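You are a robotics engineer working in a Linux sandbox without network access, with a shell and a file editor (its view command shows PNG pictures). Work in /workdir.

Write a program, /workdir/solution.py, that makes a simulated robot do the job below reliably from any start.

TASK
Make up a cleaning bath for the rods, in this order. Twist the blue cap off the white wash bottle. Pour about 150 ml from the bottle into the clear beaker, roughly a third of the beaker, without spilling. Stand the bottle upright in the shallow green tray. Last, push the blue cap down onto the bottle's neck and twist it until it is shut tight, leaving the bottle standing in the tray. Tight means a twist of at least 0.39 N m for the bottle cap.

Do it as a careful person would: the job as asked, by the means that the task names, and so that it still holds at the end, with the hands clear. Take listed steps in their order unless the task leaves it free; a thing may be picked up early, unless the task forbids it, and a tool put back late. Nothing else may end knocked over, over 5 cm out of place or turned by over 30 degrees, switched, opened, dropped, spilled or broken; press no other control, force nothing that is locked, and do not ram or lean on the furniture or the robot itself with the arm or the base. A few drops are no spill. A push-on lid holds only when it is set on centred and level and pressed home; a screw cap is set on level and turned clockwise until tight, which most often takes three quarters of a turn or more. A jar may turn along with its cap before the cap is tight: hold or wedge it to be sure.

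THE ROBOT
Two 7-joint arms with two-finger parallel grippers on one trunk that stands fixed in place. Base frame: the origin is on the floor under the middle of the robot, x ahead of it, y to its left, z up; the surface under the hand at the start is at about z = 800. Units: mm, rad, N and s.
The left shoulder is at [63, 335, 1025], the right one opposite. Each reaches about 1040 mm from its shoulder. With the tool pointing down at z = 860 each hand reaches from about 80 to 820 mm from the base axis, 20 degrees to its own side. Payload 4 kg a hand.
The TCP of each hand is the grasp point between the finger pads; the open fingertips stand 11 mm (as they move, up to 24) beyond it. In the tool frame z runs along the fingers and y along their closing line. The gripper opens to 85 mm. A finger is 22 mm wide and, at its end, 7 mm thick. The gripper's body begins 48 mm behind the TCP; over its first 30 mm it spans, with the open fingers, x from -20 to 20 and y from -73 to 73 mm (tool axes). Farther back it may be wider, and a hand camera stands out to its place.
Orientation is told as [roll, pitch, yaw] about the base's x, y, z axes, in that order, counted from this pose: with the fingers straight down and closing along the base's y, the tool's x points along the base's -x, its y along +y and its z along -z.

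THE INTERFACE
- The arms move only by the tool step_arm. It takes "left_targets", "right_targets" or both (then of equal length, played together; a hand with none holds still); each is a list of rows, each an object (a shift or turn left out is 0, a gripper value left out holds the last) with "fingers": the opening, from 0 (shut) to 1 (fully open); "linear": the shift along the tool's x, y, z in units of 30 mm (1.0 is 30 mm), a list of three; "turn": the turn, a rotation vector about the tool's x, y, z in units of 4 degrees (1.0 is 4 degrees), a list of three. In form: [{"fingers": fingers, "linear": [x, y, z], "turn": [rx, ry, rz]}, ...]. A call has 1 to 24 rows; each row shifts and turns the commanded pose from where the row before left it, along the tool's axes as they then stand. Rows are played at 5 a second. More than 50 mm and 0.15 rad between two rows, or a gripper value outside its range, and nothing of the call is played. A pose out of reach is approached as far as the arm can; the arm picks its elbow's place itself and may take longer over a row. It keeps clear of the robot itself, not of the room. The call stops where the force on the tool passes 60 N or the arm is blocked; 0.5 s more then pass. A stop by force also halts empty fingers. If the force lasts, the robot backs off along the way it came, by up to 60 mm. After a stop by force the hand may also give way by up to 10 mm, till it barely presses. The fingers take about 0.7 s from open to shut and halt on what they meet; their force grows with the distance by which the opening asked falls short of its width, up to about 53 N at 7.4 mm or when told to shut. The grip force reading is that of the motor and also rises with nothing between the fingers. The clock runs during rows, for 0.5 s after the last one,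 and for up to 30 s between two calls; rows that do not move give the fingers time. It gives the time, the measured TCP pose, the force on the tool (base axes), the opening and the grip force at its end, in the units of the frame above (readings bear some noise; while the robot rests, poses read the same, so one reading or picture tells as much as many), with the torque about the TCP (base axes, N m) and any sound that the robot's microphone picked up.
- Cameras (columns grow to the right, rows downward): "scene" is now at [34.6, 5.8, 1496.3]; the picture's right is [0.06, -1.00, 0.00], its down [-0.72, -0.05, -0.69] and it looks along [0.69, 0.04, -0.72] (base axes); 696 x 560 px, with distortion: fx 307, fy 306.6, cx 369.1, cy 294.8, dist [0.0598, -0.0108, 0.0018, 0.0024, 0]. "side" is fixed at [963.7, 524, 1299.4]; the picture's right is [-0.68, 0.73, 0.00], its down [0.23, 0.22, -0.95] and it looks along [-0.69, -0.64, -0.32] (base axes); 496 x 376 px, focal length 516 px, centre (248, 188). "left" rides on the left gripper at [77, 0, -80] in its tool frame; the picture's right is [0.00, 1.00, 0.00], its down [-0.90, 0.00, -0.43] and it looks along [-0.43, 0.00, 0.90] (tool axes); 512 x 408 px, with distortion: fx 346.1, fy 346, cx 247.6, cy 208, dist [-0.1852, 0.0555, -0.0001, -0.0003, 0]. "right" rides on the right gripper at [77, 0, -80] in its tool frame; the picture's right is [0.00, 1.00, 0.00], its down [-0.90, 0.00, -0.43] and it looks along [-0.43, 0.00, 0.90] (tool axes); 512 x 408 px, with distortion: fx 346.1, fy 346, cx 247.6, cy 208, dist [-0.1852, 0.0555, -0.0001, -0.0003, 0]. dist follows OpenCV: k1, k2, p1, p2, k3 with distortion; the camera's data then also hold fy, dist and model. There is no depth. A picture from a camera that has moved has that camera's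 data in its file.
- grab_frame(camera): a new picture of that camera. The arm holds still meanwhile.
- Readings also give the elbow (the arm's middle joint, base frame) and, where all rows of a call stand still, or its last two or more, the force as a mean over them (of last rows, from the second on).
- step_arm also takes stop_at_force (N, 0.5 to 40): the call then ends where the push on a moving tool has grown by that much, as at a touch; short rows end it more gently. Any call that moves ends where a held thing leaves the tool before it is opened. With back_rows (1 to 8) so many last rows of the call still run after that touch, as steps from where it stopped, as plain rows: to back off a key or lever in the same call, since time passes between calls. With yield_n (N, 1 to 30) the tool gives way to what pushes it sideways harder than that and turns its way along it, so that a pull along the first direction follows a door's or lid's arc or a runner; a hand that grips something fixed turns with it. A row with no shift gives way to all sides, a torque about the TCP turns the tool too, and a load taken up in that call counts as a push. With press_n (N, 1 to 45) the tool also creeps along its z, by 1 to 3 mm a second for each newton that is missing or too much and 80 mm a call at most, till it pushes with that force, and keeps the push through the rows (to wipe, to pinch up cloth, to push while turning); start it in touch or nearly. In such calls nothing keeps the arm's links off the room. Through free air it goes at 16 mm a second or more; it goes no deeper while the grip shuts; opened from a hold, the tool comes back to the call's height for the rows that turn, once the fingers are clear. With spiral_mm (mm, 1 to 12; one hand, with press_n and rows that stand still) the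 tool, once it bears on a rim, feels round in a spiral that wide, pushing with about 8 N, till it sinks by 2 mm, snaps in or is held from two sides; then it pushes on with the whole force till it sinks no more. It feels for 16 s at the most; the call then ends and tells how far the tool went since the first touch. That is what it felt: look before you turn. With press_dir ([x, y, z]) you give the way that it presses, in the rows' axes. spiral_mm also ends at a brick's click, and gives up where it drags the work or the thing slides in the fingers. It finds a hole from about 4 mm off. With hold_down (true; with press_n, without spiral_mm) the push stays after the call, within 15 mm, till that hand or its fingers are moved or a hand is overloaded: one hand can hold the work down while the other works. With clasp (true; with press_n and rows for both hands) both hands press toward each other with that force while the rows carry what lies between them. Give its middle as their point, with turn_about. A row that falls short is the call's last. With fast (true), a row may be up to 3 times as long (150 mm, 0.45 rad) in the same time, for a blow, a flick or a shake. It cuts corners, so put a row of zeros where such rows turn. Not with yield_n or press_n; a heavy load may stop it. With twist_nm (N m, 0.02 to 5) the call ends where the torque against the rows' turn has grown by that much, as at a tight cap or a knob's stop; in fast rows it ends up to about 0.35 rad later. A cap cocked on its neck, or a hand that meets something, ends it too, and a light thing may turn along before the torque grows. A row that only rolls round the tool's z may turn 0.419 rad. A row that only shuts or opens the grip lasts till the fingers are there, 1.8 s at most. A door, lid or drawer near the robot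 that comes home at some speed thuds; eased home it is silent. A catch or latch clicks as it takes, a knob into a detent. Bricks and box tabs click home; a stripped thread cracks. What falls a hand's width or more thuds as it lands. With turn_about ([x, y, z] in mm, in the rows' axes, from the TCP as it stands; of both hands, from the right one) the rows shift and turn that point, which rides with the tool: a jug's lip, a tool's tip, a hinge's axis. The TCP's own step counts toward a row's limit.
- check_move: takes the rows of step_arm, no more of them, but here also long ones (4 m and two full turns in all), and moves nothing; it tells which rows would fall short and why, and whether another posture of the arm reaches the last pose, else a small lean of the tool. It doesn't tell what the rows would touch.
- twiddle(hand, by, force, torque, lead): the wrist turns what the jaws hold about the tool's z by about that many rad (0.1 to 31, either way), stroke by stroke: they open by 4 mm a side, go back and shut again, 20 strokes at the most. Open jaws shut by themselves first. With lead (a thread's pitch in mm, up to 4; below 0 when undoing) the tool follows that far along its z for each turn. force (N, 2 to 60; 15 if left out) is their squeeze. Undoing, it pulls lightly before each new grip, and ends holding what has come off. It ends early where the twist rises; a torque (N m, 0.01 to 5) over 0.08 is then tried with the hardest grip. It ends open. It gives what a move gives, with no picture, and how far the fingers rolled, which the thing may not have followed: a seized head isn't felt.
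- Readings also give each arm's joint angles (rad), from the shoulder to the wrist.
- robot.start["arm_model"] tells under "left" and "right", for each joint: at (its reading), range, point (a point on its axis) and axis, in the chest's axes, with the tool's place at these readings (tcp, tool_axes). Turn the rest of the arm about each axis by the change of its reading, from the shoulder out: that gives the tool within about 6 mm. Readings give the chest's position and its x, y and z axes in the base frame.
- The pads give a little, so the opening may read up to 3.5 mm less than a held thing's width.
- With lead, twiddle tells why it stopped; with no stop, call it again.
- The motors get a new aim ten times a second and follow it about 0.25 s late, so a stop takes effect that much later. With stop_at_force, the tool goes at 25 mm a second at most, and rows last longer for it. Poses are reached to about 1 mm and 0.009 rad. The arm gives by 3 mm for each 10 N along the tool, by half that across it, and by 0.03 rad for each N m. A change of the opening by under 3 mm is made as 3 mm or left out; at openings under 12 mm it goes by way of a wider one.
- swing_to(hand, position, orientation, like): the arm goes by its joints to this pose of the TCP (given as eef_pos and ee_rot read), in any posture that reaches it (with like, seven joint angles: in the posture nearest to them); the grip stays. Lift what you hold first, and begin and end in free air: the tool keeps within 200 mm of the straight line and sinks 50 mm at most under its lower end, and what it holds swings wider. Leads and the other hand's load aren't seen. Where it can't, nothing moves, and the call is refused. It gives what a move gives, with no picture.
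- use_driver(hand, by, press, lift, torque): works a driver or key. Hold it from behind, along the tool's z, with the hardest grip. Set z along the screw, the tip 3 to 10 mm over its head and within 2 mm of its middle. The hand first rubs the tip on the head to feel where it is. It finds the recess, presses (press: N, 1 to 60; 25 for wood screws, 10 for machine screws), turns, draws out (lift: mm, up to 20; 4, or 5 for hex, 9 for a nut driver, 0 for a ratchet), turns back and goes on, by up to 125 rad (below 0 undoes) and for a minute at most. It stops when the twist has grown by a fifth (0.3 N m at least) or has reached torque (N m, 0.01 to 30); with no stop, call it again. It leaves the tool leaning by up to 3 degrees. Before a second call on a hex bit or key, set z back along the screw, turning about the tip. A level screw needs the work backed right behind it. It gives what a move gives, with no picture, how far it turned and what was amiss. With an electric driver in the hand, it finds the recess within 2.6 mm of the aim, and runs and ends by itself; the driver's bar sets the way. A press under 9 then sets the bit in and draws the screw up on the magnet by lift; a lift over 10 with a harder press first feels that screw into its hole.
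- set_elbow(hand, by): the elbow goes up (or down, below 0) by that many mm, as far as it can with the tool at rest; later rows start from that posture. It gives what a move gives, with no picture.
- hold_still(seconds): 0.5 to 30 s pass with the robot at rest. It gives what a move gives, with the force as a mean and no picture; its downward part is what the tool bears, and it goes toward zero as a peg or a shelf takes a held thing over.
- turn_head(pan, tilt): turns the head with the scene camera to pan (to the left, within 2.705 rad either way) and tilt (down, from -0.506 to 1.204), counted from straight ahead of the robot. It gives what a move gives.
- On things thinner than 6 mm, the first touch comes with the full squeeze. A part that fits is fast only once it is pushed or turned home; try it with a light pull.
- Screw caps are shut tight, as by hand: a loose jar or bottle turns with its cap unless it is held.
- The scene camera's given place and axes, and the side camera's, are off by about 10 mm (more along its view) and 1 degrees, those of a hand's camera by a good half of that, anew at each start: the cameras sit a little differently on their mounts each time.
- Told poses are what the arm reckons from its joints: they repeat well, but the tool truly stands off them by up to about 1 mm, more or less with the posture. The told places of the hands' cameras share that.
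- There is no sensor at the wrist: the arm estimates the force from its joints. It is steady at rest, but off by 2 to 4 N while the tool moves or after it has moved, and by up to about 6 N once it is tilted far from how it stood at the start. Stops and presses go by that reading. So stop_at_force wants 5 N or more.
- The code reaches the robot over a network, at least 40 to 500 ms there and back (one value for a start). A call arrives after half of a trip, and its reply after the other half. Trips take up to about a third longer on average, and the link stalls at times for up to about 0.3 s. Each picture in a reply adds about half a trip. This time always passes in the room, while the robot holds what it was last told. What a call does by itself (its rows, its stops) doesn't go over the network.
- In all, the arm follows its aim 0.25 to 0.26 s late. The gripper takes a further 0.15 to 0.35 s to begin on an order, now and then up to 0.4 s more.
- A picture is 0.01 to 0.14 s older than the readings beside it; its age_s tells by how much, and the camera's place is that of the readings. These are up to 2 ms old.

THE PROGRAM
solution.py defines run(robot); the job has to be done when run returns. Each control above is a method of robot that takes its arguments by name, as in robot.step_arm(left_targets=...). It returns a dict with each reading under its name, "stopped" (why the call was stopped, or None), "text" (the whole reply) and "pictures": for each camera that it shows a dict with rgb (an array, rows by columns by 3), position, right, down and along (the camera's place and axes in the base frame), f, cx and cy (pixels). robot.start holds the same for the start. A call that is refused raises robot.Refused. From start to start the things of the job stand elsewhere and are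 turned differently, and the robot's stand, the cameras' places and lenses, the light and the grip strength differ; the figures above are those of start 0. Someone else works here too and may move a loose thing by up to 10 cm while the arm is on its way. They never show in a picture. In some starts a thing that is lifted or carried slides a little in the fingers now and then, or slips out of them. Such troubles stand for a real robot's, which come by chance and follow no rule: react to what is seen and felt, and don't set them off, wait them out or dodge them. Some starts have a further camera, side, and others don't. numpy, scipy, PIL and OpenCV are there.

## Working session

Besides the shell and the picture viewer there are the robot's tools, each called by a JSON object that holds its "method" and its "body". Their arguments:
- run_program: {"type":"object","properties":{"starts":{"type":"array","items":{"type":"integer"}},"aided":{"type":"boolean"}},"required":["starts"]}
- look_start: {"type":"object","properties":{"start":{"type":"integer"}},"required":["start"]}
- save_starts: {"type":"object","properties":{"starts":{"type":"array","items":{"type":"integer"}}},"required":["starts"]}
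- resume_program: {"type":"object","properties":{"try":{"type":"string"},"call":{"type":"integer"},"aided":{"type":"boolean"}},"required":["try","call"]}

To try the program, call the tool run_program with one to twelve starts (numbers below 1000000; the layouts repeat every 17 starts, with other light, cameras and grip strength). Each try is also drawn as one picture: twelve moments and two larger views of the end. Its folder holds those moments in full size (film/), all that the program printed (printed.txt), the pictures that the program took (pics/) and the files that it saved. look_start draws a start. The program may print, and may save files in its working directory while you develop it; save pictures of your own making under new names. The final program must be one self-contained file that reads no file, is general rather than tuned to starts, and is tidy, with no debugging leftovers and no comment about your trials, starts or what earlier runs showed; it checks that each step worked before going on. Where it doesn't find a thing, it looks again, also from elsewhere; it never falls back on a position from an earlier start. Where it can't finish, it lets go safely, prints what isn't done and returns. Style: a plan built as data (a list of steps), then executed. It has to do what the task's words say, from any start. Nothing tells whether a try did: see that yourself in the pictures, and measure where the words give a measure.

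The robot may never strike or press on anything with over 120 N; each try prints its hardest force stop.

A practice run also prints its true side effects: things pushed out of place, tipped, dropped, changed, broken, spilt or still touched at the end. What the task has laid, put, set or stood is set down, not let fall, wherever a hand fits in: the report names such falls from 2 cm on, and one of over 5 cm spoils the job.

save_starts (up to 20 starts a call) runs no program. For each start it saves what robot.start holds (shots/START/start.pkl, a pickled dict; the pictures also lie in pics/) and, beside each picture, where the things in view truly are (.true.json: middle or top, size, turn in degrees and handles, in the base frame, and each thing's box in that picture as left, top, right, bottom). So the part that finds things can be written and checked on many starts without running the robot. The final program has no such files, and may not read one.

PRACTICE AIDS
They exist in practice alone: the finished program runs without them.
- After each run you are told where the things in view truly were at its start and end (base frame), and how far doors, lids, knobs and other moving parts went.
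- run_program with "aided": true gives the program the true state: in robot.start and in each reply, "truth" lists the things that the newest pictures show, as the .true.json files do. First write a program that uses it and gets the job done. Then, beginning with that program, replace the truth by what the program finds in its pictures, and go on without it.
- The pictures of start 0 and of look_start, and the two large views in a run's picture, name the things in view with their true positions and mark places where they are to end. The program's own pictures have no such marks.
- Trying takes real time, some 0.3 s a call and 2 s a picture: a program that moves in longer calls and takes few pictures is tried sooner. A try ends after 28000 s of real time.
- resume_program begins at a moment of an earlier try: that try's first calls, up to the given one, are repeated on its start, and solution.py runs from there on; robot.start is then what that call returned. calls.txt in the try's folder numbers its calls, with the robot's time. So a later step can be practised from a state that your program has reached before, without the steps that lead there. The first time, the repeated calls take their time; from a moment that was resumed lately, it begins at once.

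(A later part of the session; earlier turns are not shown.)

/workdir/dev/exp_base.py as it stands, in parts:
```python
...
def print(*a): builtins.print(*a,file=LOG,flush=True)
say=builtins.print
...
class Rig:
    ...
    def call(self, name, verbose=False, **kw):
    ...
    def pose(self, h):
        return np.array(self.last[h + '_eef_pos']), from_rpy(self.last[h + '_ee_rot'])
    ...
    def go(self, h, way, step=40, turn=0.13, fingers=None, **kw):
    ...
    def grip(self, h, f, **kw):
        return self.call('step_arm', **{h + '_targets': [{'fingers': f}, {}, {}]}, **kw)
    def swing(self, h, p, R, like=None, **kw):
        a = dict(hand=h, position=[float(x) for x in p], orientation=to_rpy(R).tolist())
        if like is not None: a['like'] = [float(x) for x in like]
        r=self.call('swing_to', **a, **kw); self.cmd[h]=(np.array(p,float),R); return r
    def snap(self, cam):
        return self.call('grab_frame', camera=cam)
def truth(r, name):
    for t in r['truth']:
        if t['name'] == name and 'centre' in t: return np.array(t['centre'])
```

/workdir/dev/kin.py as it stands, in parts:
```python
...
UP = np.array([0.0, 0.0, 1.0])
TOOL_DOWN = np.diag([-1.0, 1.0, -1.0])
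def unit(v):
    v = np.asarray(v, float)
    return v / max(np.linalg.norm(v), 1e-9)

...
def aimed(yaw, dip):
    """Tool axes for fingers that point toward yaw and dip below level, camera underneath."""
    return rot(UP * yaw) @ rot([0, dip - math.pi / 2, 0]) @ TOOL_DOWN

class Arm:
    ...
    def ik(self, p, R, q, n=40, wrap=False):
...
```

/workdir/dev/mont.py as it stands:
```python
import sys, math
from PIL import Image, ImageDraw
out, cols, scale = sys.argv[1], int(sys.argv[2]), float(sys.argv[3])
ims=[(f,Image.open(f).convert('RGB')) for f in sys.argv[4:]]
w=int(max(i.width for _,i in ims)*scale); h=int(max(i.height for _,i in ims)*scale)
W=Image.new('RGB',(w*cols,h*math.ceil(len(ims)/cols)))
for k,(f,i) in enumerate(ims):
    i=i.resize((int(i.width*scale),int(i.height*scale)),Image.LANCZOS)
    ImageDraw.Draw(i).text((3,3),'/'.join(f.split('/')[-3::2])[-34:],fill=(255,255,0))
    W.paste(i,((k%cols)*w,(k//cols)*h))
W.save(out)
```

{"method": "run_program", "body": {"starts": [0,17,51,68,85,102], "aided": true}}

```text
start 0: the program ran to its end; ended at 76 s after 36 calls; force stops 0; side effects: none; picture: runs/005_start0/film.png
truly, at the start (base frame, mm): tool wash bottle middle [663.0, 4.0, 894.0], turned 134.0 degrees; cleaning beaker middle [425.0, 145.0, 855.0], turned -22.0 degrees; green rod tray top [423.0, -112.0, 804.0], turned -90.0 degrees; carbide rod blank middle [419.0, -376.0, 894.0], turned -180.0 degrees; carbide rod blank middle [335.0, -376.0, 894.0], turned -180.0 degrees; carbide rod blank middle [335.0, -418.0, 894.0], turned -110.0 degrees; oil felt tin middle [316.0, 180.0, 808.0], turned -180.0 degrees; carbide rod blank middle [335.0, -460.0, 894.0], turned -40.0 degrees; green rod tray middle [423.0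, -112.0, 808.0], turned -90.0 degrees; bottle cap middle [663.0, 4.0, 983.0], turned 134.0 degrees; aluminium rod pallet middle [382.0, -418.0, 833.0], turned -180.0 degrees; felt oiling block middle [326.0, 300.0, 812.0], turned -165.0 degrees; ruby tipped master pin middle [275.0, -450.0, 852.0], turned -180.0 degrees; master pin stand middle [275.0, -450.0, 820.0], turned -180.0 degrees; bench brush middle [517.0, 397.0, 822.0], turned -160.0 degrees
truly, at the end (base frame, mm): tool wash bottle middle [661.0, -15.0, 894.0], turned 134.0 degrees; cleaning beaker middle [425.0, 145.0, 855.0], turned -22.0 degrees; green rod tray top [423.0, -112.0, 804.0], turned -90.0 degrees; bottle cap middle [661.0, -15.0, 983.0], turned 134.0 degrees; station power selector middle [838.0, 150.0, 895.0], turned to 60.0 degrees (shut 0.0, open 60.0); wiping cloth middle [708.0, 342.0, 801.0], its own corners [[784.0, 437.0, 802.0], [619.0, 418.0, 801.0], [634.0, 252.0, 801.0], [800.0, 270.0, 801.0]], 100% lying open; green rod tray middle [423.0, -112.0, 808.0], turned -90.0 degrees; steel setting block middle [682.0, -232.0, 811.0], turned -180.0 degrees; carbide rod blank middle [419.0, -376.0, 894.0], turned -180.0 degrees; carbide rod blank middle [335.0, -376.0, 894.0], turned -180.0 degrees; demagnetiser lid middle [936.0, -127.0, 874.0], turned to -0.0 degrees (shut 0.0, open 105.0); station emergency stop middle [1004.0, 137.0, 899.0], slid to 0.0 (shut 0.0, open 6.0); carbide rod blank middle [335.0, -418.0, 894.0], turned -110.0 degrees; bench brush middle [517.0, 397.0, 822.0], turned -160.0 degrees; oil felt tin middle [316.0, 180.0, 808.0], turned -180.0 degrees; carbide rod blank middle [335.0, -460.0, 894.0], turned -40.0 degrees
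truly, parts that move: station power selector turns from 0 (shut) to 60 (open) degrees: 60 at the start, 60 to 60 on the way, 60 at the end; reset button slides from 0 (shut) to 4 (open) mm: -0 at the start, -0 to -0 on the way, -0 at the end; demag button slides from 0 (shut) to 4 (open) mm: -0 at the start, -0 to -0 on the way, -0 at the end; station emergency stop slides from 0 (shut) to 6 (open) mm: 0 at the start, 0 to 0 on the way, 0 at the end; demagnetiser lid turns from 0 (shut) to 105 (open) degrees: -0 at the start, -0 to -0 on the way, -0 at the end
0 5 carry t 23.7 ok [663.2, -0.6, 894.2] 70.8 (array([-0.2,  0.6,  3.8]), 2)
1 0 carry t 39.8 ok [662.7, 2.4, 905.3] 70.8 (array([  0.3,   0.6, -10.3]), 2)
2 5 lift t 53.6 LOST [661.8, -6.4, 962.4] 52.8 (array([  0.2,  -8.6, -68.4]), 1)
3 0 carry t 70.3 ok [662.3, -14.2, 899.4] 71.2 (array([-0.3, -0.8, -0.4]), 0)

start 17: the program ran to its end; ended at 69 s after 36 calls; force stops 0; side effects: none; picture: runs/005_start17/film.png
truly, at the start (base frame, mm): tool wash bottle middle [663.0, 4.0, 894.0], turned 134.0 degrees; cleaning beaker middle [425.0, 145.0, 855.0], turned -22.0 degrees; green rod tray top [423.0, -112.0, 804.0], turned -90.0 degrees; oil felt tin middle [316.0, 180.0, 808.0], turned 180.0 degrees; carbide rod blank middle [335.0, -376.0, 894.0], turned 180.0 degrees; carbide rod blank middle [419.0, -376.0, 894.0], turned 180.0 degrees; felt oiling block middle [326.0, 300.0, 812.0], turned -165.0 degrees; carbide rod blank middle [335.0, -418.0, 894.0], turned -110.0 degrees; bottle cap middle [663.0, 4.0, 983.0], turned 134.0 degrees; green rod tray middle [423.0, -112.0, 808.0], turned -90.0 degrees; carbide rod blank middle [335.0, -460.0, 894.0], turned -40.0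 degrees; bench brush middle [517.0, 397.0, 822.0], turned -160.0 degrees; aluminium rod pallet middle [382.0, -418.0, 833.0], turned 180.0 degrees
truly, at the end (base frame, mm): tool wash bottle middle [658.0, -18.0, 894.0], turned 135.0 degrees; cleaning beaker middle [425.0, 145.0, 855.0], turned -22.0 degrees; green rod tray top [423.0, -112.0, 804.0], turned -90.0 degrees; bottle cap middle [658.0, -18.0, 983.0], turned 135.0 degrees; station power selector middle [838.0, 150.0, 895.0], turned to 60.0 degrees (shut 0.0, open 60.0); reset button middle [890.0, 105.0, 882.0], slid to -0.0 (shut 0.0, open 4.0); demag button middle [889.0, 161.0, 882.0], slid to -0.0 (shut 0.0, open 4.0); stop button middle [943.0, 111.0, 882.0], slid to -0.0 (shut 0.0, open 4.0); wiping cloth middle [708.0, 341.0, 801.0], its own corners [[784.0, 436.0, 802.0], [619.0, 418.0, 801.0], [634.0, 252.0, 801.0], [800.0, 270.0, 801.0]], 100% lying open; green rod tray middle [423.0, -112.0, 808.0], turned -90.0 degrees; steel setting block middle [682.0, -232.0, 811.0], turned 180.0 degrees; demagnetiser lid middle [936.0, -127.0, 874.0], turned to -0.0 degrees (shut 0.0, open 105.0); station emergency stop middle [1004.0, 137.0, 899.0], slid to 0.0 (shut 0.0, open 6.0); bench brush middle [517.0, 397.0, 822.0], turned -160.0 degrees; oil felt tin middle [316.0, 180.0, 808.0], turned 180.0 degrees; carbide rod blank middle [335.0, -376.0, 894.0], turned 180.0 degrees
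truly, parts that move: station power selector turns from 0 (shut) to 60 (open) degrees: 60 at the start, 60 to 60 on the way, 60 at the end; reset button slides from 0 (shut) to 4 (open) mm: -0 at the start, -0 to -0 on the way, -0 at the end; demag button slides from 0 (shut) to 4 (open) mm: -0 at the start, -0 to -0 on the way, -0 at the end; stop button slides from 0 (shut) to 4 (open) mm: -0 at the start, -0 to -0 on the way, -0 at the end; station emergency stop slides from 0 (shut) to 6 (open) mm: 0 at the start, 0 to 0 on the way, 0 at the end; demagnetiser lid turns from 0 (shut) to 105 (open) degrees: -0 at the start, -0 to -0 on the way, -0 at the end
0 5 carry t 22.8 ok [662.8, -1.2, 896.0] 70.8 (array([-0.8,  1.2, -2. ]), 0)
1 0 carry t 37.6 ok [661.9, 0.0, 905.5] 70.8 (array([-0.9,  1. , -6.5]), 0)
2 5 lift t 48.5 LOST [660.3, -5.4, 963.2] 53.2 (array([ -0.3, -11.6, -69.2]), 1)
3 0 carry t 63.6 ok [659.5, -15.9, 897.9] 70.8 (array([-0.5, -0.1, -2.9]), 2)

start 51: the program ran to its end; ended at 71 s after 38 calls; force stops 0; side effects: none; picture: runs/005_start51/film.png
truly, at the start (base frame, mm): tool wash bottle middle [663.0, 4.0, 894.0], turned 134.0 degrees; cleaning beaker middle [425.0, 145.0, 855.0], turned -22.0 degrees; green rod tray top [423.0, -112.0, 804.0], turned -90.0 degrees; bottle cap middle [663.0, 4.0, 983.0], turned 134.0 degrees; carbide rod blank middle [419.0, -376.0, 894.0], turned 180.0 degrees; green rod tray middle [423.0, -112.0, 808.0], turned -90.0 degrees; carbide rod blank middle [335.0, -376.0, 894.0], turned 180.0 degrees; oil felt tin middle [316.0, 180.0, 808.0], turned 180.0 degrees; felt oiling block middle [326.0, 300.0, 812.0], turned -165.0 degrees; carbide rod blank middle [335.0, -418.0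, 894.0], turned -110.0 degrees; bench brush middle [517.0, 397.0, 822.0], turned -160.0 degrees; aluminium rod pallet middle [382.0, -418.0, 833.0], turned 180.0 degrees; carbide rod blank middle [335.0, -460.0, 894.0], turned -40.0 degrees; steel setting block middle [682.0, -232.0, 811.0], turned 180.0 degrees; rubber stamp middle [300.0, 450.0, 839.0], turned -100.0 degrees; ruby tipped master pin middle [275.0, -450.0, 852.0], turned 180.0 degrees
truly, at the end (base frame, mm): tool wash bottle middle [665.0, -1.0, 894.0], turned 135.0 degrees; cleaning beaker middle [425.0, 145.0, 855.0], turned -22.0 degrees; green rod tray top [423.0, -112.0, 804.0], turned -90.0 degrees; bottle cap middle [665.0, -1.0, 983.0], turned 135.0 degrees; station power selector middle [838.0, 150.0, 895.0], turned to 60.0 degrees (shut 0.0, open 60.0); reset button middle [890.0, 105.0, 882.0], slid to -0.0 (shut 0.0, open 4.0); demag button middle [889.0, 161.0, 882.0], slid to -0.0 (shut 0.0, open 4.0); wiping cloth middle [708.0, 341.0, 801.0], its own corners [[784.0, 436.0, 802.0], [619.0, 418.0, 801.0], [634.0, 252.0, 801.0], [800.0, 270.0, 801.0]], 100% lying open; stop button middle [943.0, 111.0, 882.0], slid to -0.0 (shut 0.0, open 4.0); blow button middle [939.0, 171.0, 882.0], slid to -0.0 (shut 0.0, open 4.0); carbide rod blank middle [419.0, -376.0, 894.0], turned 180.0 degrees; green rod tray middle [423.0, -112.0, 808.0], turned -90.0 degrees; carbide rod blank middle [335.0, -376.0, 894.0], turned 180.0 degrees; steel setting block middle [682.0, -232.0, 811.0], turned 180.0 degrees; station emergency stop middle [1004.0, 137.0, 899.0], slid to 0.0 (shut 0.0, open 6.0); demagnetiser lid middle [936.0, -127.0, 874.0], turned to -0.0 degrees (shut 0.0, open 105.0)
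truly, parts that move: station power selector turns from 0 (shut) to 60 (open) degrees: 60 at the start, 60 to 60 on the way, 60 at the end; reset button slides from 0 (shut) to 4 (open) mm: -0 at the start, -0 to -0 on the way, -0 at the end; demag button slides from 0 (shut) to 4 (open) mm: -0 at the start, -0 to -0 on the way, -0 at the end; stop button slides from 0 (shut) to 4 (open) mm: -0 at the start, -0 to -0 on the way, -0 at the end; blow button slides from 0 (shut) to 4 (open) mm: -0 at the start, -0 to -0 on the way, -0 at the end; station emergency stop slides from 0 (shut) to 6 (open) mm: 0 at the start, 0 to 0 on the way, 0 at the end; demagnetiser lid turns from 0 (shut) to 105 (open) degrees: -0 at the start, -0 to -0 on the way, -0 at the end
0 5 carry t 24.4 ok [662.5, -1.7, 894.3] 70.8 (array([0.5, 1.7, 3.7]), 1)
1 0 carry t 39.0 ok [664.0, 1.9, 904.3] 70.8 (array([ 1. ,  0.1, -5.3]), 0)
2 5 carry t 53.0 ok [664.4, -4.0, 894.7] 70.8 (array([0.6, 2. , 4.3]), 1)
3 0 carry t 67.2 ok [664.1, -0.7, 904.8] 70.8 (array([ 0.9, -0.3, -5.8]), 0)

start 68: the program ran to its end; ended at 80 s after 38 calls; force stops 0; side effects: none; picture: runs/005_start68/film.png
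truly, at the start (base frame, mm): tool wash bottle middle [663.0, 4.0, 894.0], turned 134.0 degrees; cleaning beaker middle [425.0, 145.0, 855.0], turned -22.0 degrees; green rod tray top [423.0, -112.0, 804.0], turned -90.0 degrees; oil felt tin middle [316.0, 180.0, 808.0], turned 180.0 degrees; bottle cap middle [663.0, 4.0, 983.0], turned 134.0 degrees; felt oiling block middle [326.0, 300.0, 812.0], turned -165.0 degrees; bench brush middle [517.0, 397.0, 822.0], turned -160.0 degrees; carbide rod blank middle [335.0, -376.0, 894.0], turned 180.0 degrees; carbide rod blank middle [419.0, -376.0, 894.0], turned 180.0 degrees; green rod tray middle [423.0, -112.0, 808.0], turned -90.0 degrees; carbide rod blank middle [335.0, -418.0, 894.0], turned -110.0 degrees; rubber stamp middle [300.0, 450.0, 839.0], turned -100.0 degrees; carbide rod blank middle [335.0, -460.0, 894.0], turned -40.0 degrees; aluminium rod pallet middle [382.0, -418.0, 833.0], turned 180.0 degrees
truly, at the end (base frame, mm): tool wash bottle middle [661.0, -14.0, 894.0], turned 135.0 degrees; cleaning beaker middle [425.0, 145.0, 855.0], turned -22.0 degrees; green rod tray top [423.0, -112.0, 804.0], turned -90.0 degrees; bottle cap middle [661.0, -14.0, 983.0], turned 135.0 degrees; station power selector middle [838.0, 150.0, 895.0], turned to 60.0 degrees (shut 0.0, open 60.0); reset button middle [890.0, 105.0, 882.0], slid to -0.0 (shut 0.0, open 4.0); demag button middle [889.0, 161.0, 882.0], slid to -0.0 (shut 0.0, open 4.0); wiping cloth middle [708.0, 341.0, 801.0], its own corners [[784.0, 436.0, 802.0], [619.0, 418.0, 801.0], [634.0, 252.0, 801.0], [800.0, 270.0, 801.0]], 100% lying open; stop button middle [943.0, 111.0, 882.0], slid to -0.0 (shut 0.0, open 4.0); blow button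 middle [939.0, 171.0, 882.0], slid to -0.0 (shut 0.0, open 4.0); green rod tray middle [423.0, -112.0, 808.0], turned -90.0 degrees; steel setting block middle [682.0, -232.0, 811.0], turned 180.0 degrees; demagnetiser lid middle [936.0, -127.0, 874.0], turned to -0.0 degrees (shut 0.0, open 105.0); station emergency stop middle [1004.0, 137.0, 899.0], slid to 0.0 (shut 0.0, open 6.0); bench brush middle [517.0, 397.0, 822.0], turned -160.0 degrees; oil felt tin middle [316.0, 180.0, 808.0], turned 180.0 degrees
truly, parts that move: station power selector turns from 0 (shut) to 60 (open) degrees: 60 at the start, 60 to 60 on the way, 60 at the end; reset button slides from 0 (shut) to 4 (open) mm: -0 at the start, -0 to -0 on the way, -0 at the end; demag button slides from 0 (shut) to 4 (open) mm: -0 at the start, -0 to -0 on the way, -0 at the end; stop button slides from 0 (shut) to 4 (open) mm: -0 at the start, -0 to -0 on the way, -0 at the end; blow button slides from 0 (shut) to 4 (open) mm: -0 at the start, -0 to -0 on the way, -0 at the end; station emergency stop slides from 0 (shut) to 6 (open) mm: 0 at the start, 0 to 0 on the way, 0 at the end; demagnetiser lid turns from 0 (shut) to 105 (open) degrees: -0 at the start, -0 to -0 on the way, -0 at the end
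0 5 carry t 25.0 ok [662.8, -1.4, 894.3] 70.8 (array([0.2, 0.4, 3.7]), 1)
1 0 carry t 40.9 ok [661.8, 1.3, 906.6] 70.8 (array([ -0.8,   0.7, -11.6]), 3)
2 5 carry t 58.4 ok [660.7, -8.7, 902.7] 70.8 (array([ 0.3,  2.7, -6.7]), 4)
3 0 carry t 74.3 ok [660.8, -11.8, 904.2] 70.8 (array([-0.8, -0.2, -9.2]), 2)

start 85: the program ran to its end; ended at 85 s after 38 calls; force stops 0; side effects: none; picture: runs/005_start85/film.png
truly, at the start (base frame, mm): tool wash bottle middle [663.0, 4.0, 894.0], turned 134.0 degrees; cleaning beaker middle [425.0, 145.0, 855.0], turned -22.0 degrees; green rod tray top [423.0, -112.0, 804.0], turned -90.0 degrees; carbide rod blank middle [419.0, -376.0, 894.0], turned -180.0 degrees; carbide rod blank middle [335.0, -376.0, 894.0], turned -180.0 degrees; bottle cap middle [663.0, 4.0, 983.0], turned 134.0 degrees; green rod tray middle [423.0, -112.0, 808.0], turned -90.0 degrees; oil felt tin middle [316.0, 180.0, 808.0], turned -180.0 degrees; carbide rod blank middle [335.0, -418.0, 894.0], turned -110.0 degrees; felt oiling block middle [326.0, 300.0, 812.0], turned -165.0 degrees; aluminium rod pallet middle [382.0, -418.0, 833.0], turned -180.0 degrees; carbide rod blank middle [335.0, -460.0, 894.0], turned -40.0 degrees; bench brush middle [517.0, 397.0, 822.0], turned -160.0 degrees; steel setting block middle [682.0, -232.0, 811.0], turned -180.0 degrees; ruby tipped master pin middle [275.0, -450.0, 852.0], turned -180.0 degrees; master pin stand middle [275.0, -450.0, 820.0], turned -180.0 degrees
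truly, at the end (base frame, mm): tool wash bottle middle [663.0, -2.0, 894.0], turned 135.0 degrees; cleaning beaker middle [425.0, 145.0, 855.0], turned -22.0 degrees; green rod tray top [423.0, -112.0, 804.0], turned -90.0 degrees; bottle cap middle [663.0, -2.0, 983.0], turned 135.0 degrees; station power selector middle [838.0, 150.0, 895.0], turned to 60.0 degrees (shut 0.0, open 60.0); reset button middle [890.0, 105.0, 882.0], slid to -0.0 (shut 0.0, open 4.0); demag button middle [889.0, 161.0, 882.0], slid to -0.0 (shut 0.0, open 4.0); wiping cloth middle [708.0, 342.0, 801.0], its own corners [[784.0, 437.0, 802.0], [619.0, 418.0, 801.0], [634.0, 252.0, 801.0], [800.0, 270.0, 801.0]], 100% lying open; stop button middle [943.0, 111.0, 882.0], slid to -0.0 (shut 0.0, open 4.0); carbide rod blank middle [419.0, -376.0, 894.0], turned -180.0 degrees; carbide rod blank middle [335.0, -376.0, 894.0], turned -180.0 degrees; green rod tray middle [423.0, -112.0, 808.0], turned -90.0 degrees; steel setting block middle [682.0, -232.0, 811.0], turned -180.0 degrees; carbide rod blank middle [335.0, -418.0, 894.0], turned -110.0 degrees; station emergency stop middle [1004.0, 137.0, 899.0], slid to 0.0 (shut 0.0, open 6.0); demagnetiser lid middle [936.0, -127.0, 874.0], turned to -0.0 degrees (shut 0.0, open 105.0)
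truly, parts that move: station power selector turns from 0 (shut) to 60 (open) degrees: 60 at the start, 60 to 60 on the way, 60 at the end; reset button slides from 0 (shut) to 4 (open) mm: -0 at the start, -0 to -0 on the way, -0 at the end; demag button slides from 0 (shut) to 4 (open) mm: -0 at the start, -0 to -0 on the way, -0 at the end; stop button slides from 0 (shut) to 4 (open) mm: -0 at the start, -0 to -0 on the way, -0 at the end; station emergency stop slides from 0 (shut) to 6 (open) mm: 0 at the start, 0 to 0 on the way, 0 at the end; demagnetiser lid turns from 0 (shut) to 105 (open) degrees: -0 at the start, -0 to -0 on the way, -0 at the end
0 5 carry t 26.2 ok [663.3, -1.6, 895.0] 71.0 (array([-0.3,  0.6,  4. ]), 0)
1 0 carry t 43.9 ok [662.5, 0.4, 904.8] 71.0 (array([ 0.5, -0.4, -5.8]), 0)
2 5 carry t 61.5 ok [662.8, -5.0, 893.2] 71.0 (array([0.2, 1. , 4.8]), 1)
3 0 carry t 78.7 ok [662.2, -1.8, 903.9] 71.0 (array([-0.2, -0.2, -4.9]), 0)

start 102: the program ran to its end; ended at 71 s after 38 calls; force stops 0; side effects: none; picture: runs/005_start102/film.png
truly, at the start (base frame, mm): tool wash bottle middle [663.0, 4.0, 894.0], turned 134.0 degrees; cleaning beaker middle [425.0, 145.0, 855.0], turned -22.0 degrees; green rod tray top [423.0, -112.0, 804.0], turned -90.0 degrees; green rod tray middle [423.0, -112.0, 808.0], turned -90.0 degrees; bottle cap middle [663.0, 4.0, 983.0], turned 134.0 degrees; carbide rod blank middle [335.0, -376.0, 894.0], turned 180.0 degrees; carbide rod blank middle [419.0, -376.0, 894.0], turned 180.0 degrees; oil felt tin middle [316.0, 180.0, 808.0], turned 180.0 degrees; carbide rod blank middle [335.0, -418.0, 894.0], turned -110.0 degrees; felt oiling block middle [326.0, 300.0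, 812.0], turned -165.0 degrees; carbide rod blank middle [335.0, -460.0, 894.0], turned -40.0 degrees; aluminium rod pallet middle [382.0, -418.0, 833.0], turned 180.0 degrees
truly, at the end (base frame, mm): tool wash bottle middle [661.0, -1.0, 894.0], turned 135.0 degrees; cleaning beaker middle [425.0, 145.0, 855.0], turned -22.0 degrees; green rod tray top [423.0, -112.0, 804.0], turned -90.0 degrees; bottle cap middle [661.0, -1.0, 983.0], turned 135.0 degrees; station power selector middle [838.0, 150.0, 895.0], turned to 60.0 degrees (shut 0.0, open 60.0); reset button middle [890.0, 105.0, 882.0], slid to -0.0 (shut 0.0, open 4.0); demag button middle [889.0, 161.0, 882.0], slid to -0.0 (shut 0.0, open 4.0); wiping cloth middle [708.0, 341.0, 801.0], its own corners [[784.0, 436.0, 802.0], [619.0, 418.0, 801.0], [634.0, 252.0, 801.0], [800.0, 270.0, 801.0]], 100% lying open; stop button middle [943.0, 111.0, 882.0], slid to -0.0 (shut 0.0, open 4.0); blow button middle [939.0, 171.0, 882.0], slid to -0.0 (shut 0.0, open 4.0); green rod tray middle [423.0, -112.0, 808.0], turned -90.0 degrees; steel setting block middle [682.0, -232.0, 811.0], turned 180.0 degrees; station emergency stop middle [1004.0, 137.0, 899.0], slid to 0.0 (shut 0.0, open 6.0); demagnetiser lid middle [936.0, -127.0, 874.0], turned to -0.0 degrees (shut 0.0, open 105.0); bench brush middle [517.0, 397.0, 822.0], turned -160.0 degrees; oil felt tin middle [316.0, 180.0, 808.0], turned 180.0 degrees
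truly, parts that move: station power selector turns from 0 (shut) to 60 (open) degrees: 60 at the start, 60 to 60 on the way, 60 at the end; reset button slides from 0 (shut) to 4 (open) mm: -0 at the start, -0 to -0 on the way, -0 at the end; demag button slides from 0 (shut) to 4 (open) mm: -0 at the start, -0 to -0 on the way, -0 at the end; stop button slides from 0 (shut) to 4 (open) mm: -0 at the start, -0 to -0 on the way, -0 at the end; blow button slides from 0 (shut) to 4 (open) mm: -0 at the start, -0 to -0 on the way, -0 at the end; station emergency stop slides from 0 (shut) to 6 (open) mm: 0 at the start, 0 to 0 on the way, 0 at the end; demagnetiser lid turns from 0 (shut) to 105 (open) degrees: -0 at the start, -0 to -0 on the way, -0 at the end
0 5 carry t 22.5 ok [663.4, -1.4, 894.8] 70.7 (array([-0.4,  1.4,  4.2]), 1)
1 0 carry t 37.2 ok [662.9, 2.5, 904.2] 70.7 (array([ 0.1,  0.5, -9.2]), 2)
2 5 carry t 52.3 ok [662.4, -4.4, 894.2] 70.7 (array([-0.4,  1.4,  3.8]), 2)
3 0 carry t 66.6 ok [662.0, -0.4, 903.9] 70.7 (array([ 0. , -0.6, -5.9]), 0)
```

```bash
cd /workdir/dev; cat > e5.py <<'E'
def run(robot):
    g = Rig(robot); S = robot.start
    A = Arm(S['arm_model']['left'], np.array(S['chest position']))
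    B = np.array([663., 4, 895]); 
    yaw = math.radians(-90); R = aimed(yaw, math.radians(30))
    u = np.array([math.cos(yaw), math.sin(yaw), 0])
    pre = B - 110 * u + UP * 90
    q = A.ik(pre, R, A.at, 100, True)
    g.swing('left', pre, R, q)
    g.go('left', [(B - 90 * u, R)])
    g.go('left', [(B+2*u, R)], 20)
    g.grip('left', 0)
    T = np.array([560., -60, 895])
    r=g.go('left', [(B + 35 * UP, R),(T + 35 * UP, R),(T+10*UP,R)], 20)
    assert not r['stopped']
    g.go('left', [(T-5*UP, R)], 5, stop_at_force=6)
    g.grip('left', 1)
    r=g.snap('left'); C=truth(r,'tool wash bottle'); C[2]=895
    g.go('left', [(C+2*u, R)], 5); g.grip('left', 0)
    cap = C + UP * 88
    RC = TOOL_DOWN
    g.go('right', [(cap + UP * 110, RC)]); r=g.snap('right'); cap=truth(r,'bottle cap'); say(cap)
    g.go('right', [(cap + UP * 50, RC)], fingers=0.65); g.snap('right')
    g.go('right', [(cap + UP * 12, RC)], 15); g.snap('right'); g.snap('side')
    r = g.call('twiddle', hand='right', by=-12.0, force=50, lead=-3.0, verbose=True)
    say([(k,r[k]) for k in r if k.startswith('right') or k in ('fingers rolled','strokes','stopped')], r['text'][-300:])
    g.cmd['right'] = g.pose('right')
    r=g.snap('right'); say([t for t in r['truth'] if 'bottle' in t['name']]); g.snap('side')
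    p, RR = g.pose('right')
    g.go('right', [(p + UP * 40, RR)], 10); r=g.snap('right'); g.snap('side'); g.snap('scene')
    say([t for t in r['truth'] if 'bottle' in t['name']])
E
cat kin.py exp_base.py e5.py > ../solution.py
```

```text
(no output)
```

{"method": "run_program", "body": {"starts": [85], "aided": true}}

```text
start 85: the program ran to its end; ended at 91 s after 24 calls; force stops 0; side effects: wash bottle is still touched; wash bottle/cap is still touched; picture: runs/006_start85/film.png
truly, at the start (base frame, mm): tool wash bottle middle [663.0, 4.0, 894.0], turned 134.0 degrees; cleaning beaker middle [425.0, 145.0, 855.0], turned -22.0 degrees; green rod tray top [423.0, -112.0, 804.0], turned -90.0 degrees; carbide rod blank middle [419.0, -376.0, 894.0], turned -180.0 degrees; carbide rod blank middle [335.0, -376.0, 894.0], turned -180.0 degrees; bottle cap middle [663.0, 4.0, 983.0], turned 134.0 degrees; green rod tray middle [423.0, -112.0, 808.0], turned -90.0 degrees; oil felt tin middle [316.0, 180.0, 808.0], turned -180.0 degrees; carbide rod blank middle [335.0, -418.0, 894.0], turned -110.0 degrees; felt oiling block middle [326.0, 300.0, 812.0], turned -165.0 degrees; aluminium rod pallet middle [382.0, -418.0, 833.0], turned -180.0 degrees; carbide rod blank middle [335.0, -460.0, 894.0], turned -40.0 degrees; bench brush middle [517.0, 397.0, 822.0], turned -160.0 degrees; steel setting block middle [682.0, -232.0, 811.0], turned -180.0 degrees; ruby tipped master pin middle [275.0, -450.0, 852.0], turned -180.0 degrees; master pin stand middle [275.0, -450.0, 820.0], turned -180.0 degrees
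truly, at the end (base frame, mm): tool wash bottle middle [561.0, -59.0, 894.0], turned 134.0 degrees; cleaning beaker middle [425.0, 145.0, 855.0], turned -22.0 degrees; green rod tray top [423.0, -112.0, 804.0], turned -90.0 degrees; bottle cap middle [561.0, -59.0, 1032.0], turned 166.0 degrees; green rod tray middle [423.0, -112.0, 808.0], turned -90.0 degrees; steel setting block middle [682.0, -232.0, 811.0], turned -180.0 degrees; carbide rod blank middle [419.0, -376.0, 894.0], turned -180.0 degrees; station power selector middle [838.0, 150.0, 895.0], turned to 60.0 degrees (shut 0.0, open 60.0); oil felt tin middle [316.0, 180.0, 808.0], turned -180.0 degrees; reset button middle [890.0, 105.0, 882.0], slid to -0.0 (shut 0.0, open 4.0); demagnetiser lid middle [936.0, -127.0, 874.0], turned to -0.0 degrees (shut 0.0, open 105.0); carbide rod blank middle [335.0, -376.0, 894.0], turned -180.0 degrees; demag button middle [889.0, 161.0, 882.0], slid to -0.0 (shut 0.0, open 4.0); aluminium rod pallet middle [382.0, -418.0, 833.0], turned -180.0 degrees; stop button middle [943.0, 111.0, 882.0], slid to -0.0 (shut 0.0, open 4.0); carbide rod blank middle [335.0, -418.0, 894.0], turned -110.0 degrees
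truly, parts that move: station power selector turns from 0 (shut) to 60 (open) degrees: 60 at the start, 60 to 60 on the way, 60 at the end; reset button slides from 0 (shut) to 4 (open) mm: -0 at the start, -0 to -0 on the way, -0 at the end; demag button slides from 0 (shut) to 4 (open) mm: -0 at the start, -0 to -0 on the way, -0 at the end; stop button slides from 0 (shut) to 4 (open) mm: -0 at the start, -0 to -0 on the way, -0 at the end; station emergency stop slides from 0 (shut) to 6 (open) mm: 0 at the start, 0 to 0 on the way, 0 at the end; demagnetiser lid turns from 0 (shut) to 105 (open) degrees: -0 at the start, -0 to -0 on the way, -0 at the end
[561. -59. 983.]
[('stopped', 'it has come off its thread and is still held'), ('right_eef_pos', [560.8, -59.5, 1003.0]), ('right_ee_rot', [0.002, 0.002, 0.528]), ('right_contact_force', [-1.4, -0.2, -1.0]), ('right_torque', [0.04, -0.18, -0.01]), ('right_opening', 37.3), ('right_finger_force', 68.3), ('right_joint angles', [0.155, 0.778, -0.789, 1.031, 0.52, 1.513, 2.857]), ('right_elbow', [350.1, -292.0, 1328.0]), ('fingers rolled', -6.824), ('strokes', 4)] 5, 0.778, -0.789, 1.031, 0.52, 1.513, 2.857]
right_elbow: [350.1, -292.0, 1328.0]
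chest position: [-0.1, 0.1, 1024.9]
chest axes: [[1.0, 0.0, 0.0], [0.0, 1.0, 0.0], [0.0, 0.0, 1.0]]
head pan, tilt: [0.332, 1.028]
fingers rolled: -6.824
strokes: 4
stopped: it has come off its thread and is still held
[{'name': 'tool wash bottle', 'centre': [561.0, -59.0, 894.0], 'size': [74.0, 74.0, 188.0], 'yaw': 134.0, 'tilt': 0, 'foot_top_z': [800.0, 988.0]}, {'name': 'bottle cap', 'centre': [561.0, -60.0, 991.0], 'size': [38.0, 38.0, 16.0], 'yaw': 166.0, 'tilt': 1, 'foot_top_z': [983.0, 999.0]}]
[{'name': 'tool wash bottle', 'centre': [561.0, -59.0, 894.0], 'size': [74.0, 74.0, 188.0], 'yaw': 134.0, 'tilt': 0, 'foot_top_z': [800.0, 988.0]}, {'name': 'bottle cap', 'centre': [561.0, -59.0, 1032.0], 'size': [38.0, 38.0, 16.0], 'yaw': 166.0, 'tilt': 1, 'foot_top_z': [1023.0, 1040.0]}]
```

```bash
cd /workdir/runs/006_start85; cat calls.txt | tr '\n' ';'; python3 /workdir/dev/mont.py /workdir/pics/a.png 4 1 $(ls pics/*.png | tail -n +5)
```

```text
1 13.0 s swing_to;2 14.6 s step_arm;3 16.5 s step_arm;4 18.8 s step_arm;5 22.0 s step_arm;6 23.8 s step_arm;7 26.0 s step_arm;8 26.4 s grab_frame;9 27.8 s step_arm;10 30.5 s step_arm;11 32.4 s step_arm;12 32.8 s grab_frame;13 34.4 s step_arm;14 34.8 s grab_frame;15 36.5 s step_arm;16 37.0 s grab_frame;17 37.6 s grab_frame;18 85.5 s twiddle;19 86.0 s grab_frame;20 86.7 s grab_frame;21 88.6 s step_arm;22 89.1 s grab_frame;23 89.7 s grab_frame;24 90.4 s grab_frame;
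```

View /workdir/pics/a.png

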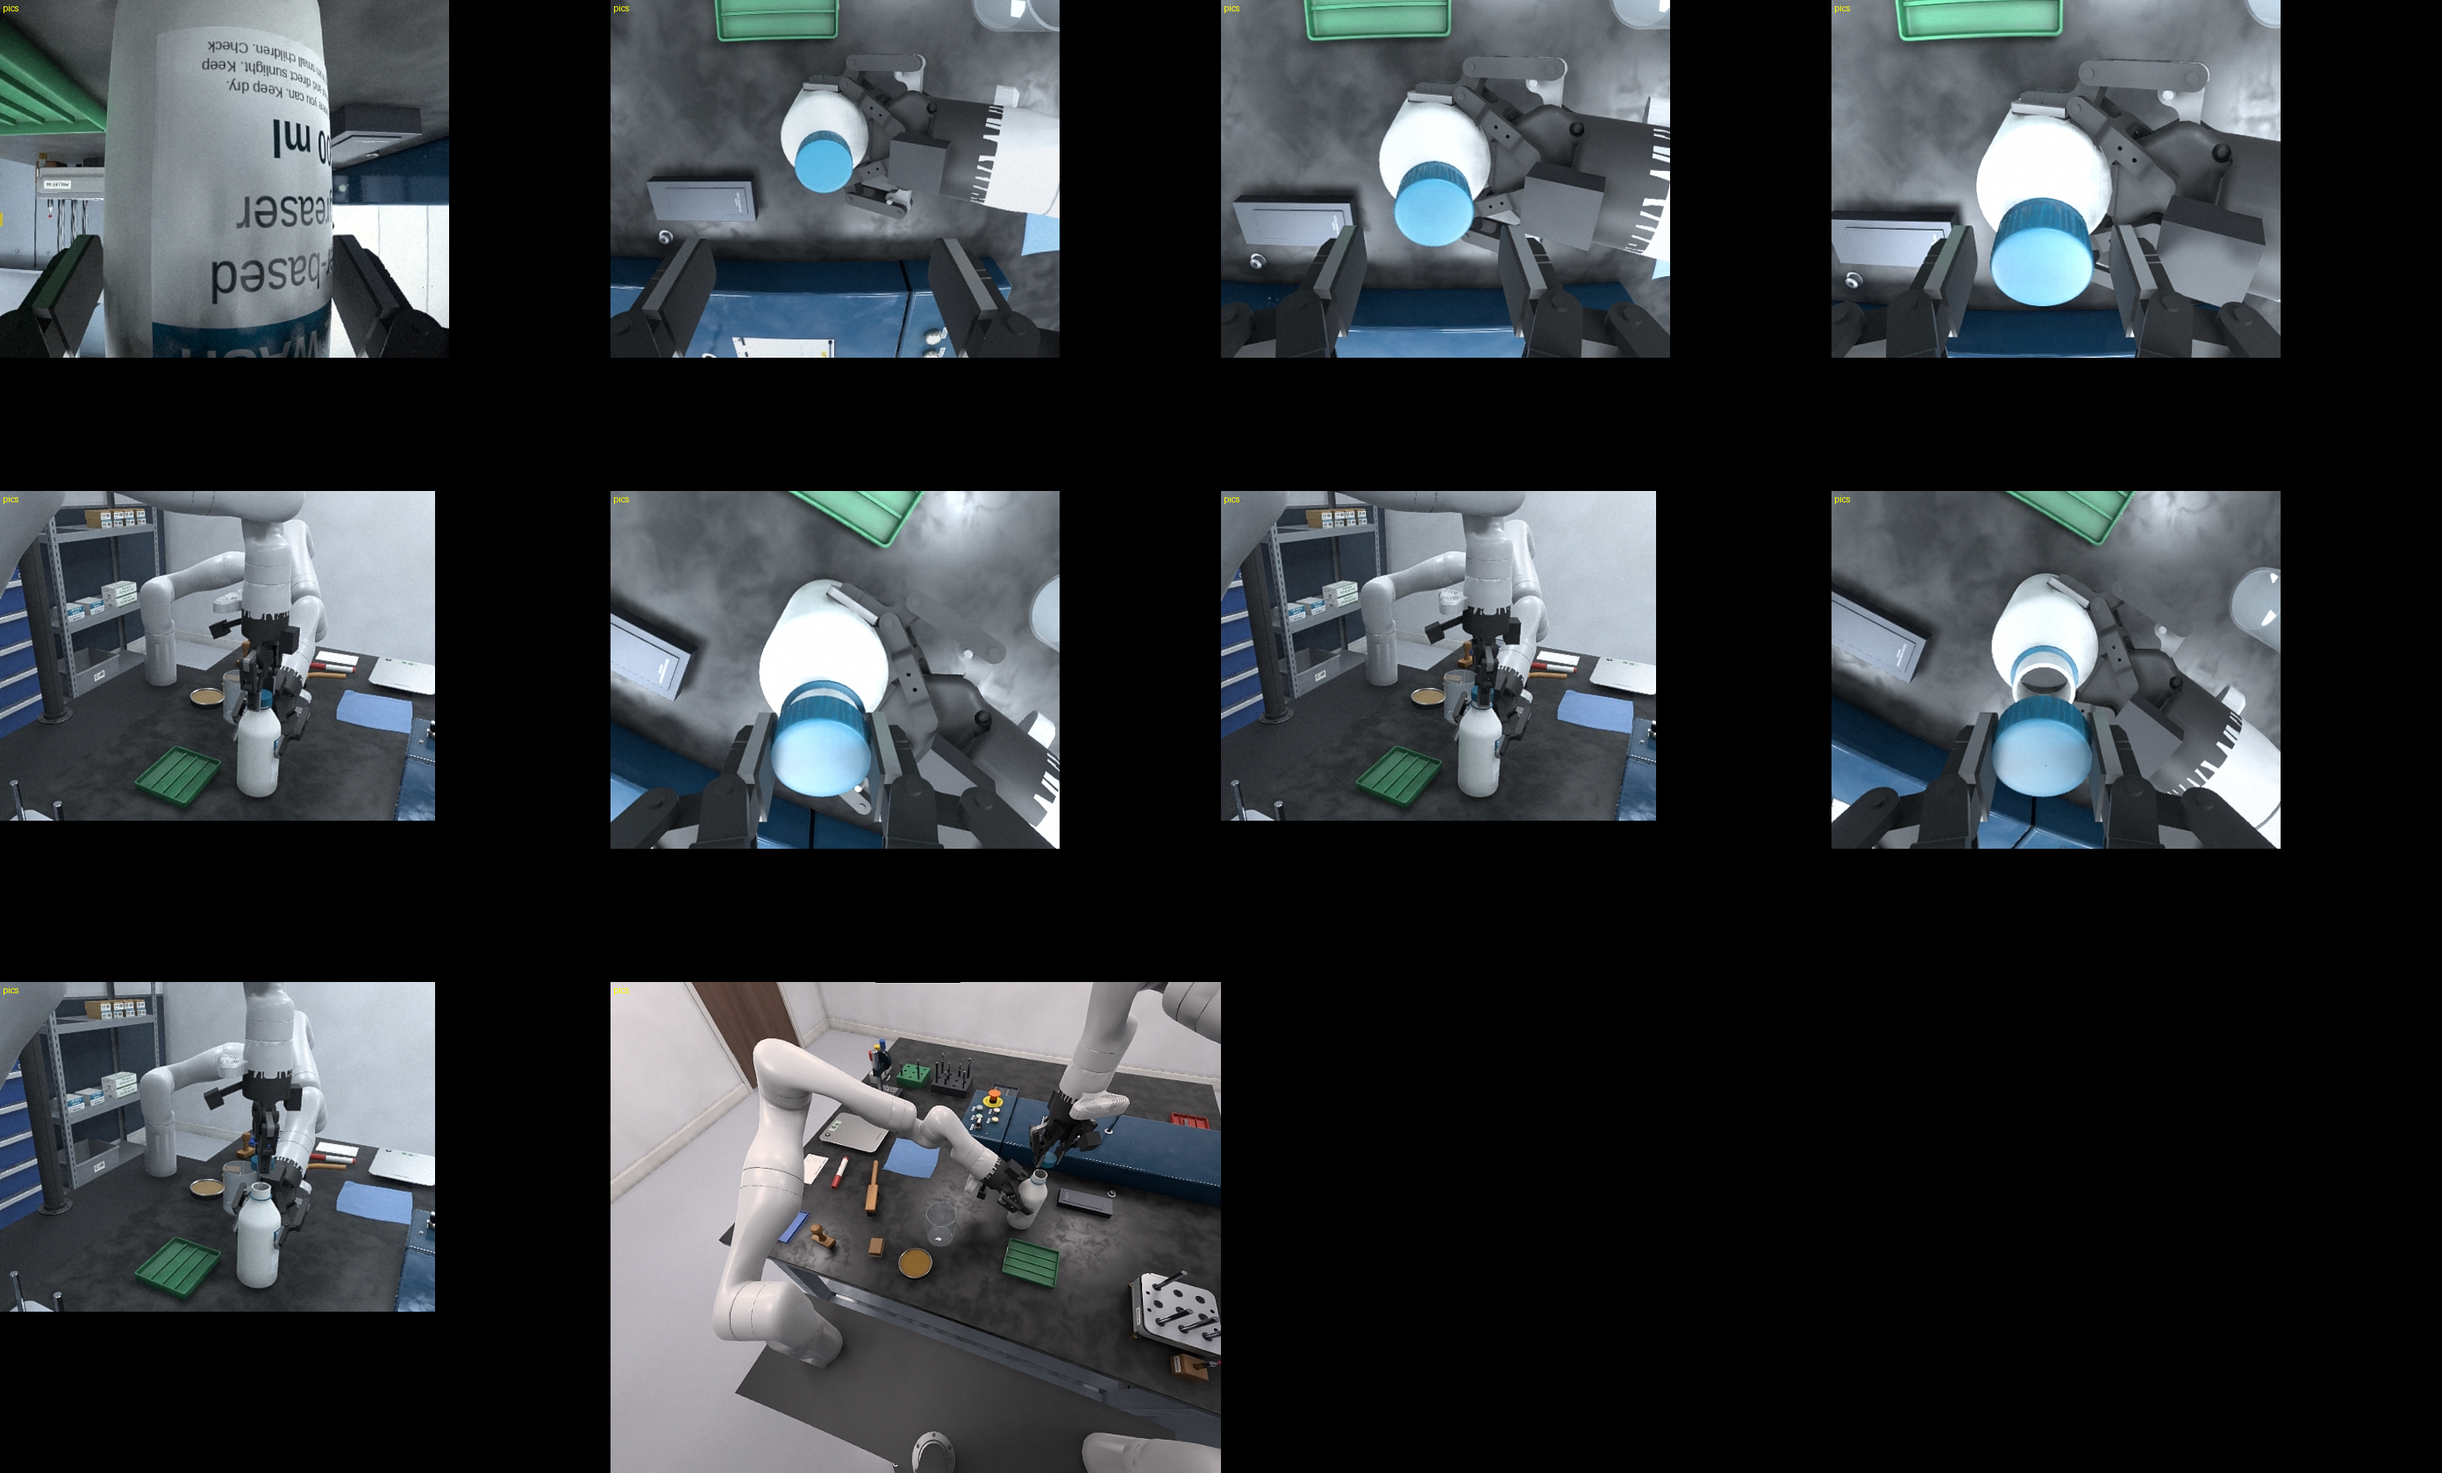

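```bash
cd /workdir/dev; cat > cam.py <<'E'
class View:
    """One picture with the geometry of the camera that took it."""

    def __init__(self, picture):
        self.rgb = np.asarray(picture["rgb"])
        self.origin = np.array(picture["position"], float)
        u, _, vt = np.linalg.svd(np.array([picture[k] for k in ("right", "down", "along")], float))
        self.axes = u @ vt
        f = picture["f"]
        self.K = np.array([[f, 0, picture["cx"]], [0, picture.get("fy", f), picture["cy"]], [0, 0, 1.0]])
        self.dist = np.array(picture.get("dist", np.zeros(5)), float)

    def project(self, points):
        c = (np.asarray(points, float) - self.origin) @ self.axes.T
        z = np.maximum(c[..., 2], 1e-3)
        x, y = c[..., 0] / z, c[..., 1] / z
        r2 = np.minimum(x * x + y * y, 3.0)
        k1, k2, p1, p2, k3 = self.dist
        gain = 1 + r2 * (k1 + r2 * (k2 + r2 * k3))
        u = x * gain + 2 * p1 * x * y + p2 * (r2 + 2 * x * x)
        v = y * gain + p1 * (r2 + 2 * y * y) + 2 * p2 * x * y
        return np.stack([u * self.K[0, 0] + self.K[0, 2], v * self.K[1, 1] + self.K[1, 2]], -1)

    def rays(self, pixels):
        pixels = np.asarray(pixels, float).reshape(-1, 1, 2)
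        stop = (cv2.TERM_CRITERIA_COUNT, 20, 0)
        n = cv2.undistortPointsIter(pixels, self.K, self.dist, None, None, stop).reshape(-1, 2)
        return np.c_[n, np.ones(len(n))] @ self.axes

    def on_level(self, pixels, z):
        d = self.rays(pixels)
        return self.origin + d * ((z - self.origin[2]) / np.minimum(d[:, 2], -1e-3))[:, None]
E
cat > u.py <<'E'
import json, glob, os, sys, pickle
from kin import *
exec(open('/workdir/dev/cam.py').read())
from PIL import Image
np.set_printoptions(precision=2, suppress=True, linewidth=200)
def load(f):
    d=json.load(open(f[:-4]+'.json')); d['rgb']=np.array(Image.open(f).convert('RGB')); return View(d)
def tri(vs, px):
    A=np.zeros((3,3)); b=np.zeros(3)
    for v,p in zip(vs,px):
        d=unit(v.rays([p])[0]); M=np.eye(3)-np.outer(d,d); A+=M; b+=M@v.origin
    return np.linalg.solve(A,b)
def crop(img,x0,y0,x1,y1,s):
    return cv2.resize(img[y0:y1,x0:x1],None,fx=s,fy=s,interpolation=cv2.INTER_CUBIC)
def save(name,ims,cols=None):
    cols=cols or len(ims); h=max(i.shape[0] for i in ims); w=max(i.shape[1] for i in ims)
    W=np.zeros((h*math.ceil(len(ims)/cols),w*cols,3),np.uint8)
    for k,i in enumerate(ims):
        if i.ndim==2: i=np.dstack([i]*3)
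        W[(k//cols)*h:(k//cols)*h+i.shape[0],(k%cols)*w:(k%cols)*w+i.shape[1]]=i
    Image.fromarray(W).save('/workdir/pics/'+name+'.png')
E
cat > t2.py <<'E'
from u import *
fs=sorted(glob.glob('../runs/006_start85/pics/*right.png')); print(fs)
vs=[load(f) for f in fs]
k=2784/2464
def P(x,y,ox): return (x*k-ox*696,y*k)
R=aimed(math.radians(-90),math.radians(30)); tcp=np.array([561,-61,895.])
for a,b,c in [((897,141),(1541,176),(2186,221)),((953,151),(1618,192),(2285,247)),((951,197),(1612,252),(2275,312)),((901,133),(1546,163),(2190,197))]:
    X=tri(vs[1:4],[P(*a,1),P(*b,2),P(*c,3)]); print(X, R.T@(X-tcp))
# bottle profile from the level view
v=load('../runs/003_start0/pics/004_left.png')
im=v.rgb.copy()
s=load(sorted(glob.glob('../runs/006_start85/pics/*side.png'))[-1])
save('a',[crop(vs[-1].rgb,170,130,330,330,4),crop(s.rgb,255,200,335,360,5)])
E
python3 t2.py
```

```text
['../runs/006_start85/pics/000_right.png', '../runs/006_start85/pics/016_right.png', '../runs/006_start85/pics/018_right.png', '../runs/006_start85/pics/020_right.png', '../runs/006_start85/pics/025_right.png', '../runs/006_start85/pics/028_right.png']
[540.91 -18.7  987.62] [-59.06 -20.09 -82.94]
[ 542.49   12.78 1001.56] [ -55.39  -18.51 -117.18]
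[ 571.66   16.31 1004.79] [ -56.43   10.66 -121.84]
[538.88 -13.32 975.16] [-45.58 -22.12 -81.37]
```

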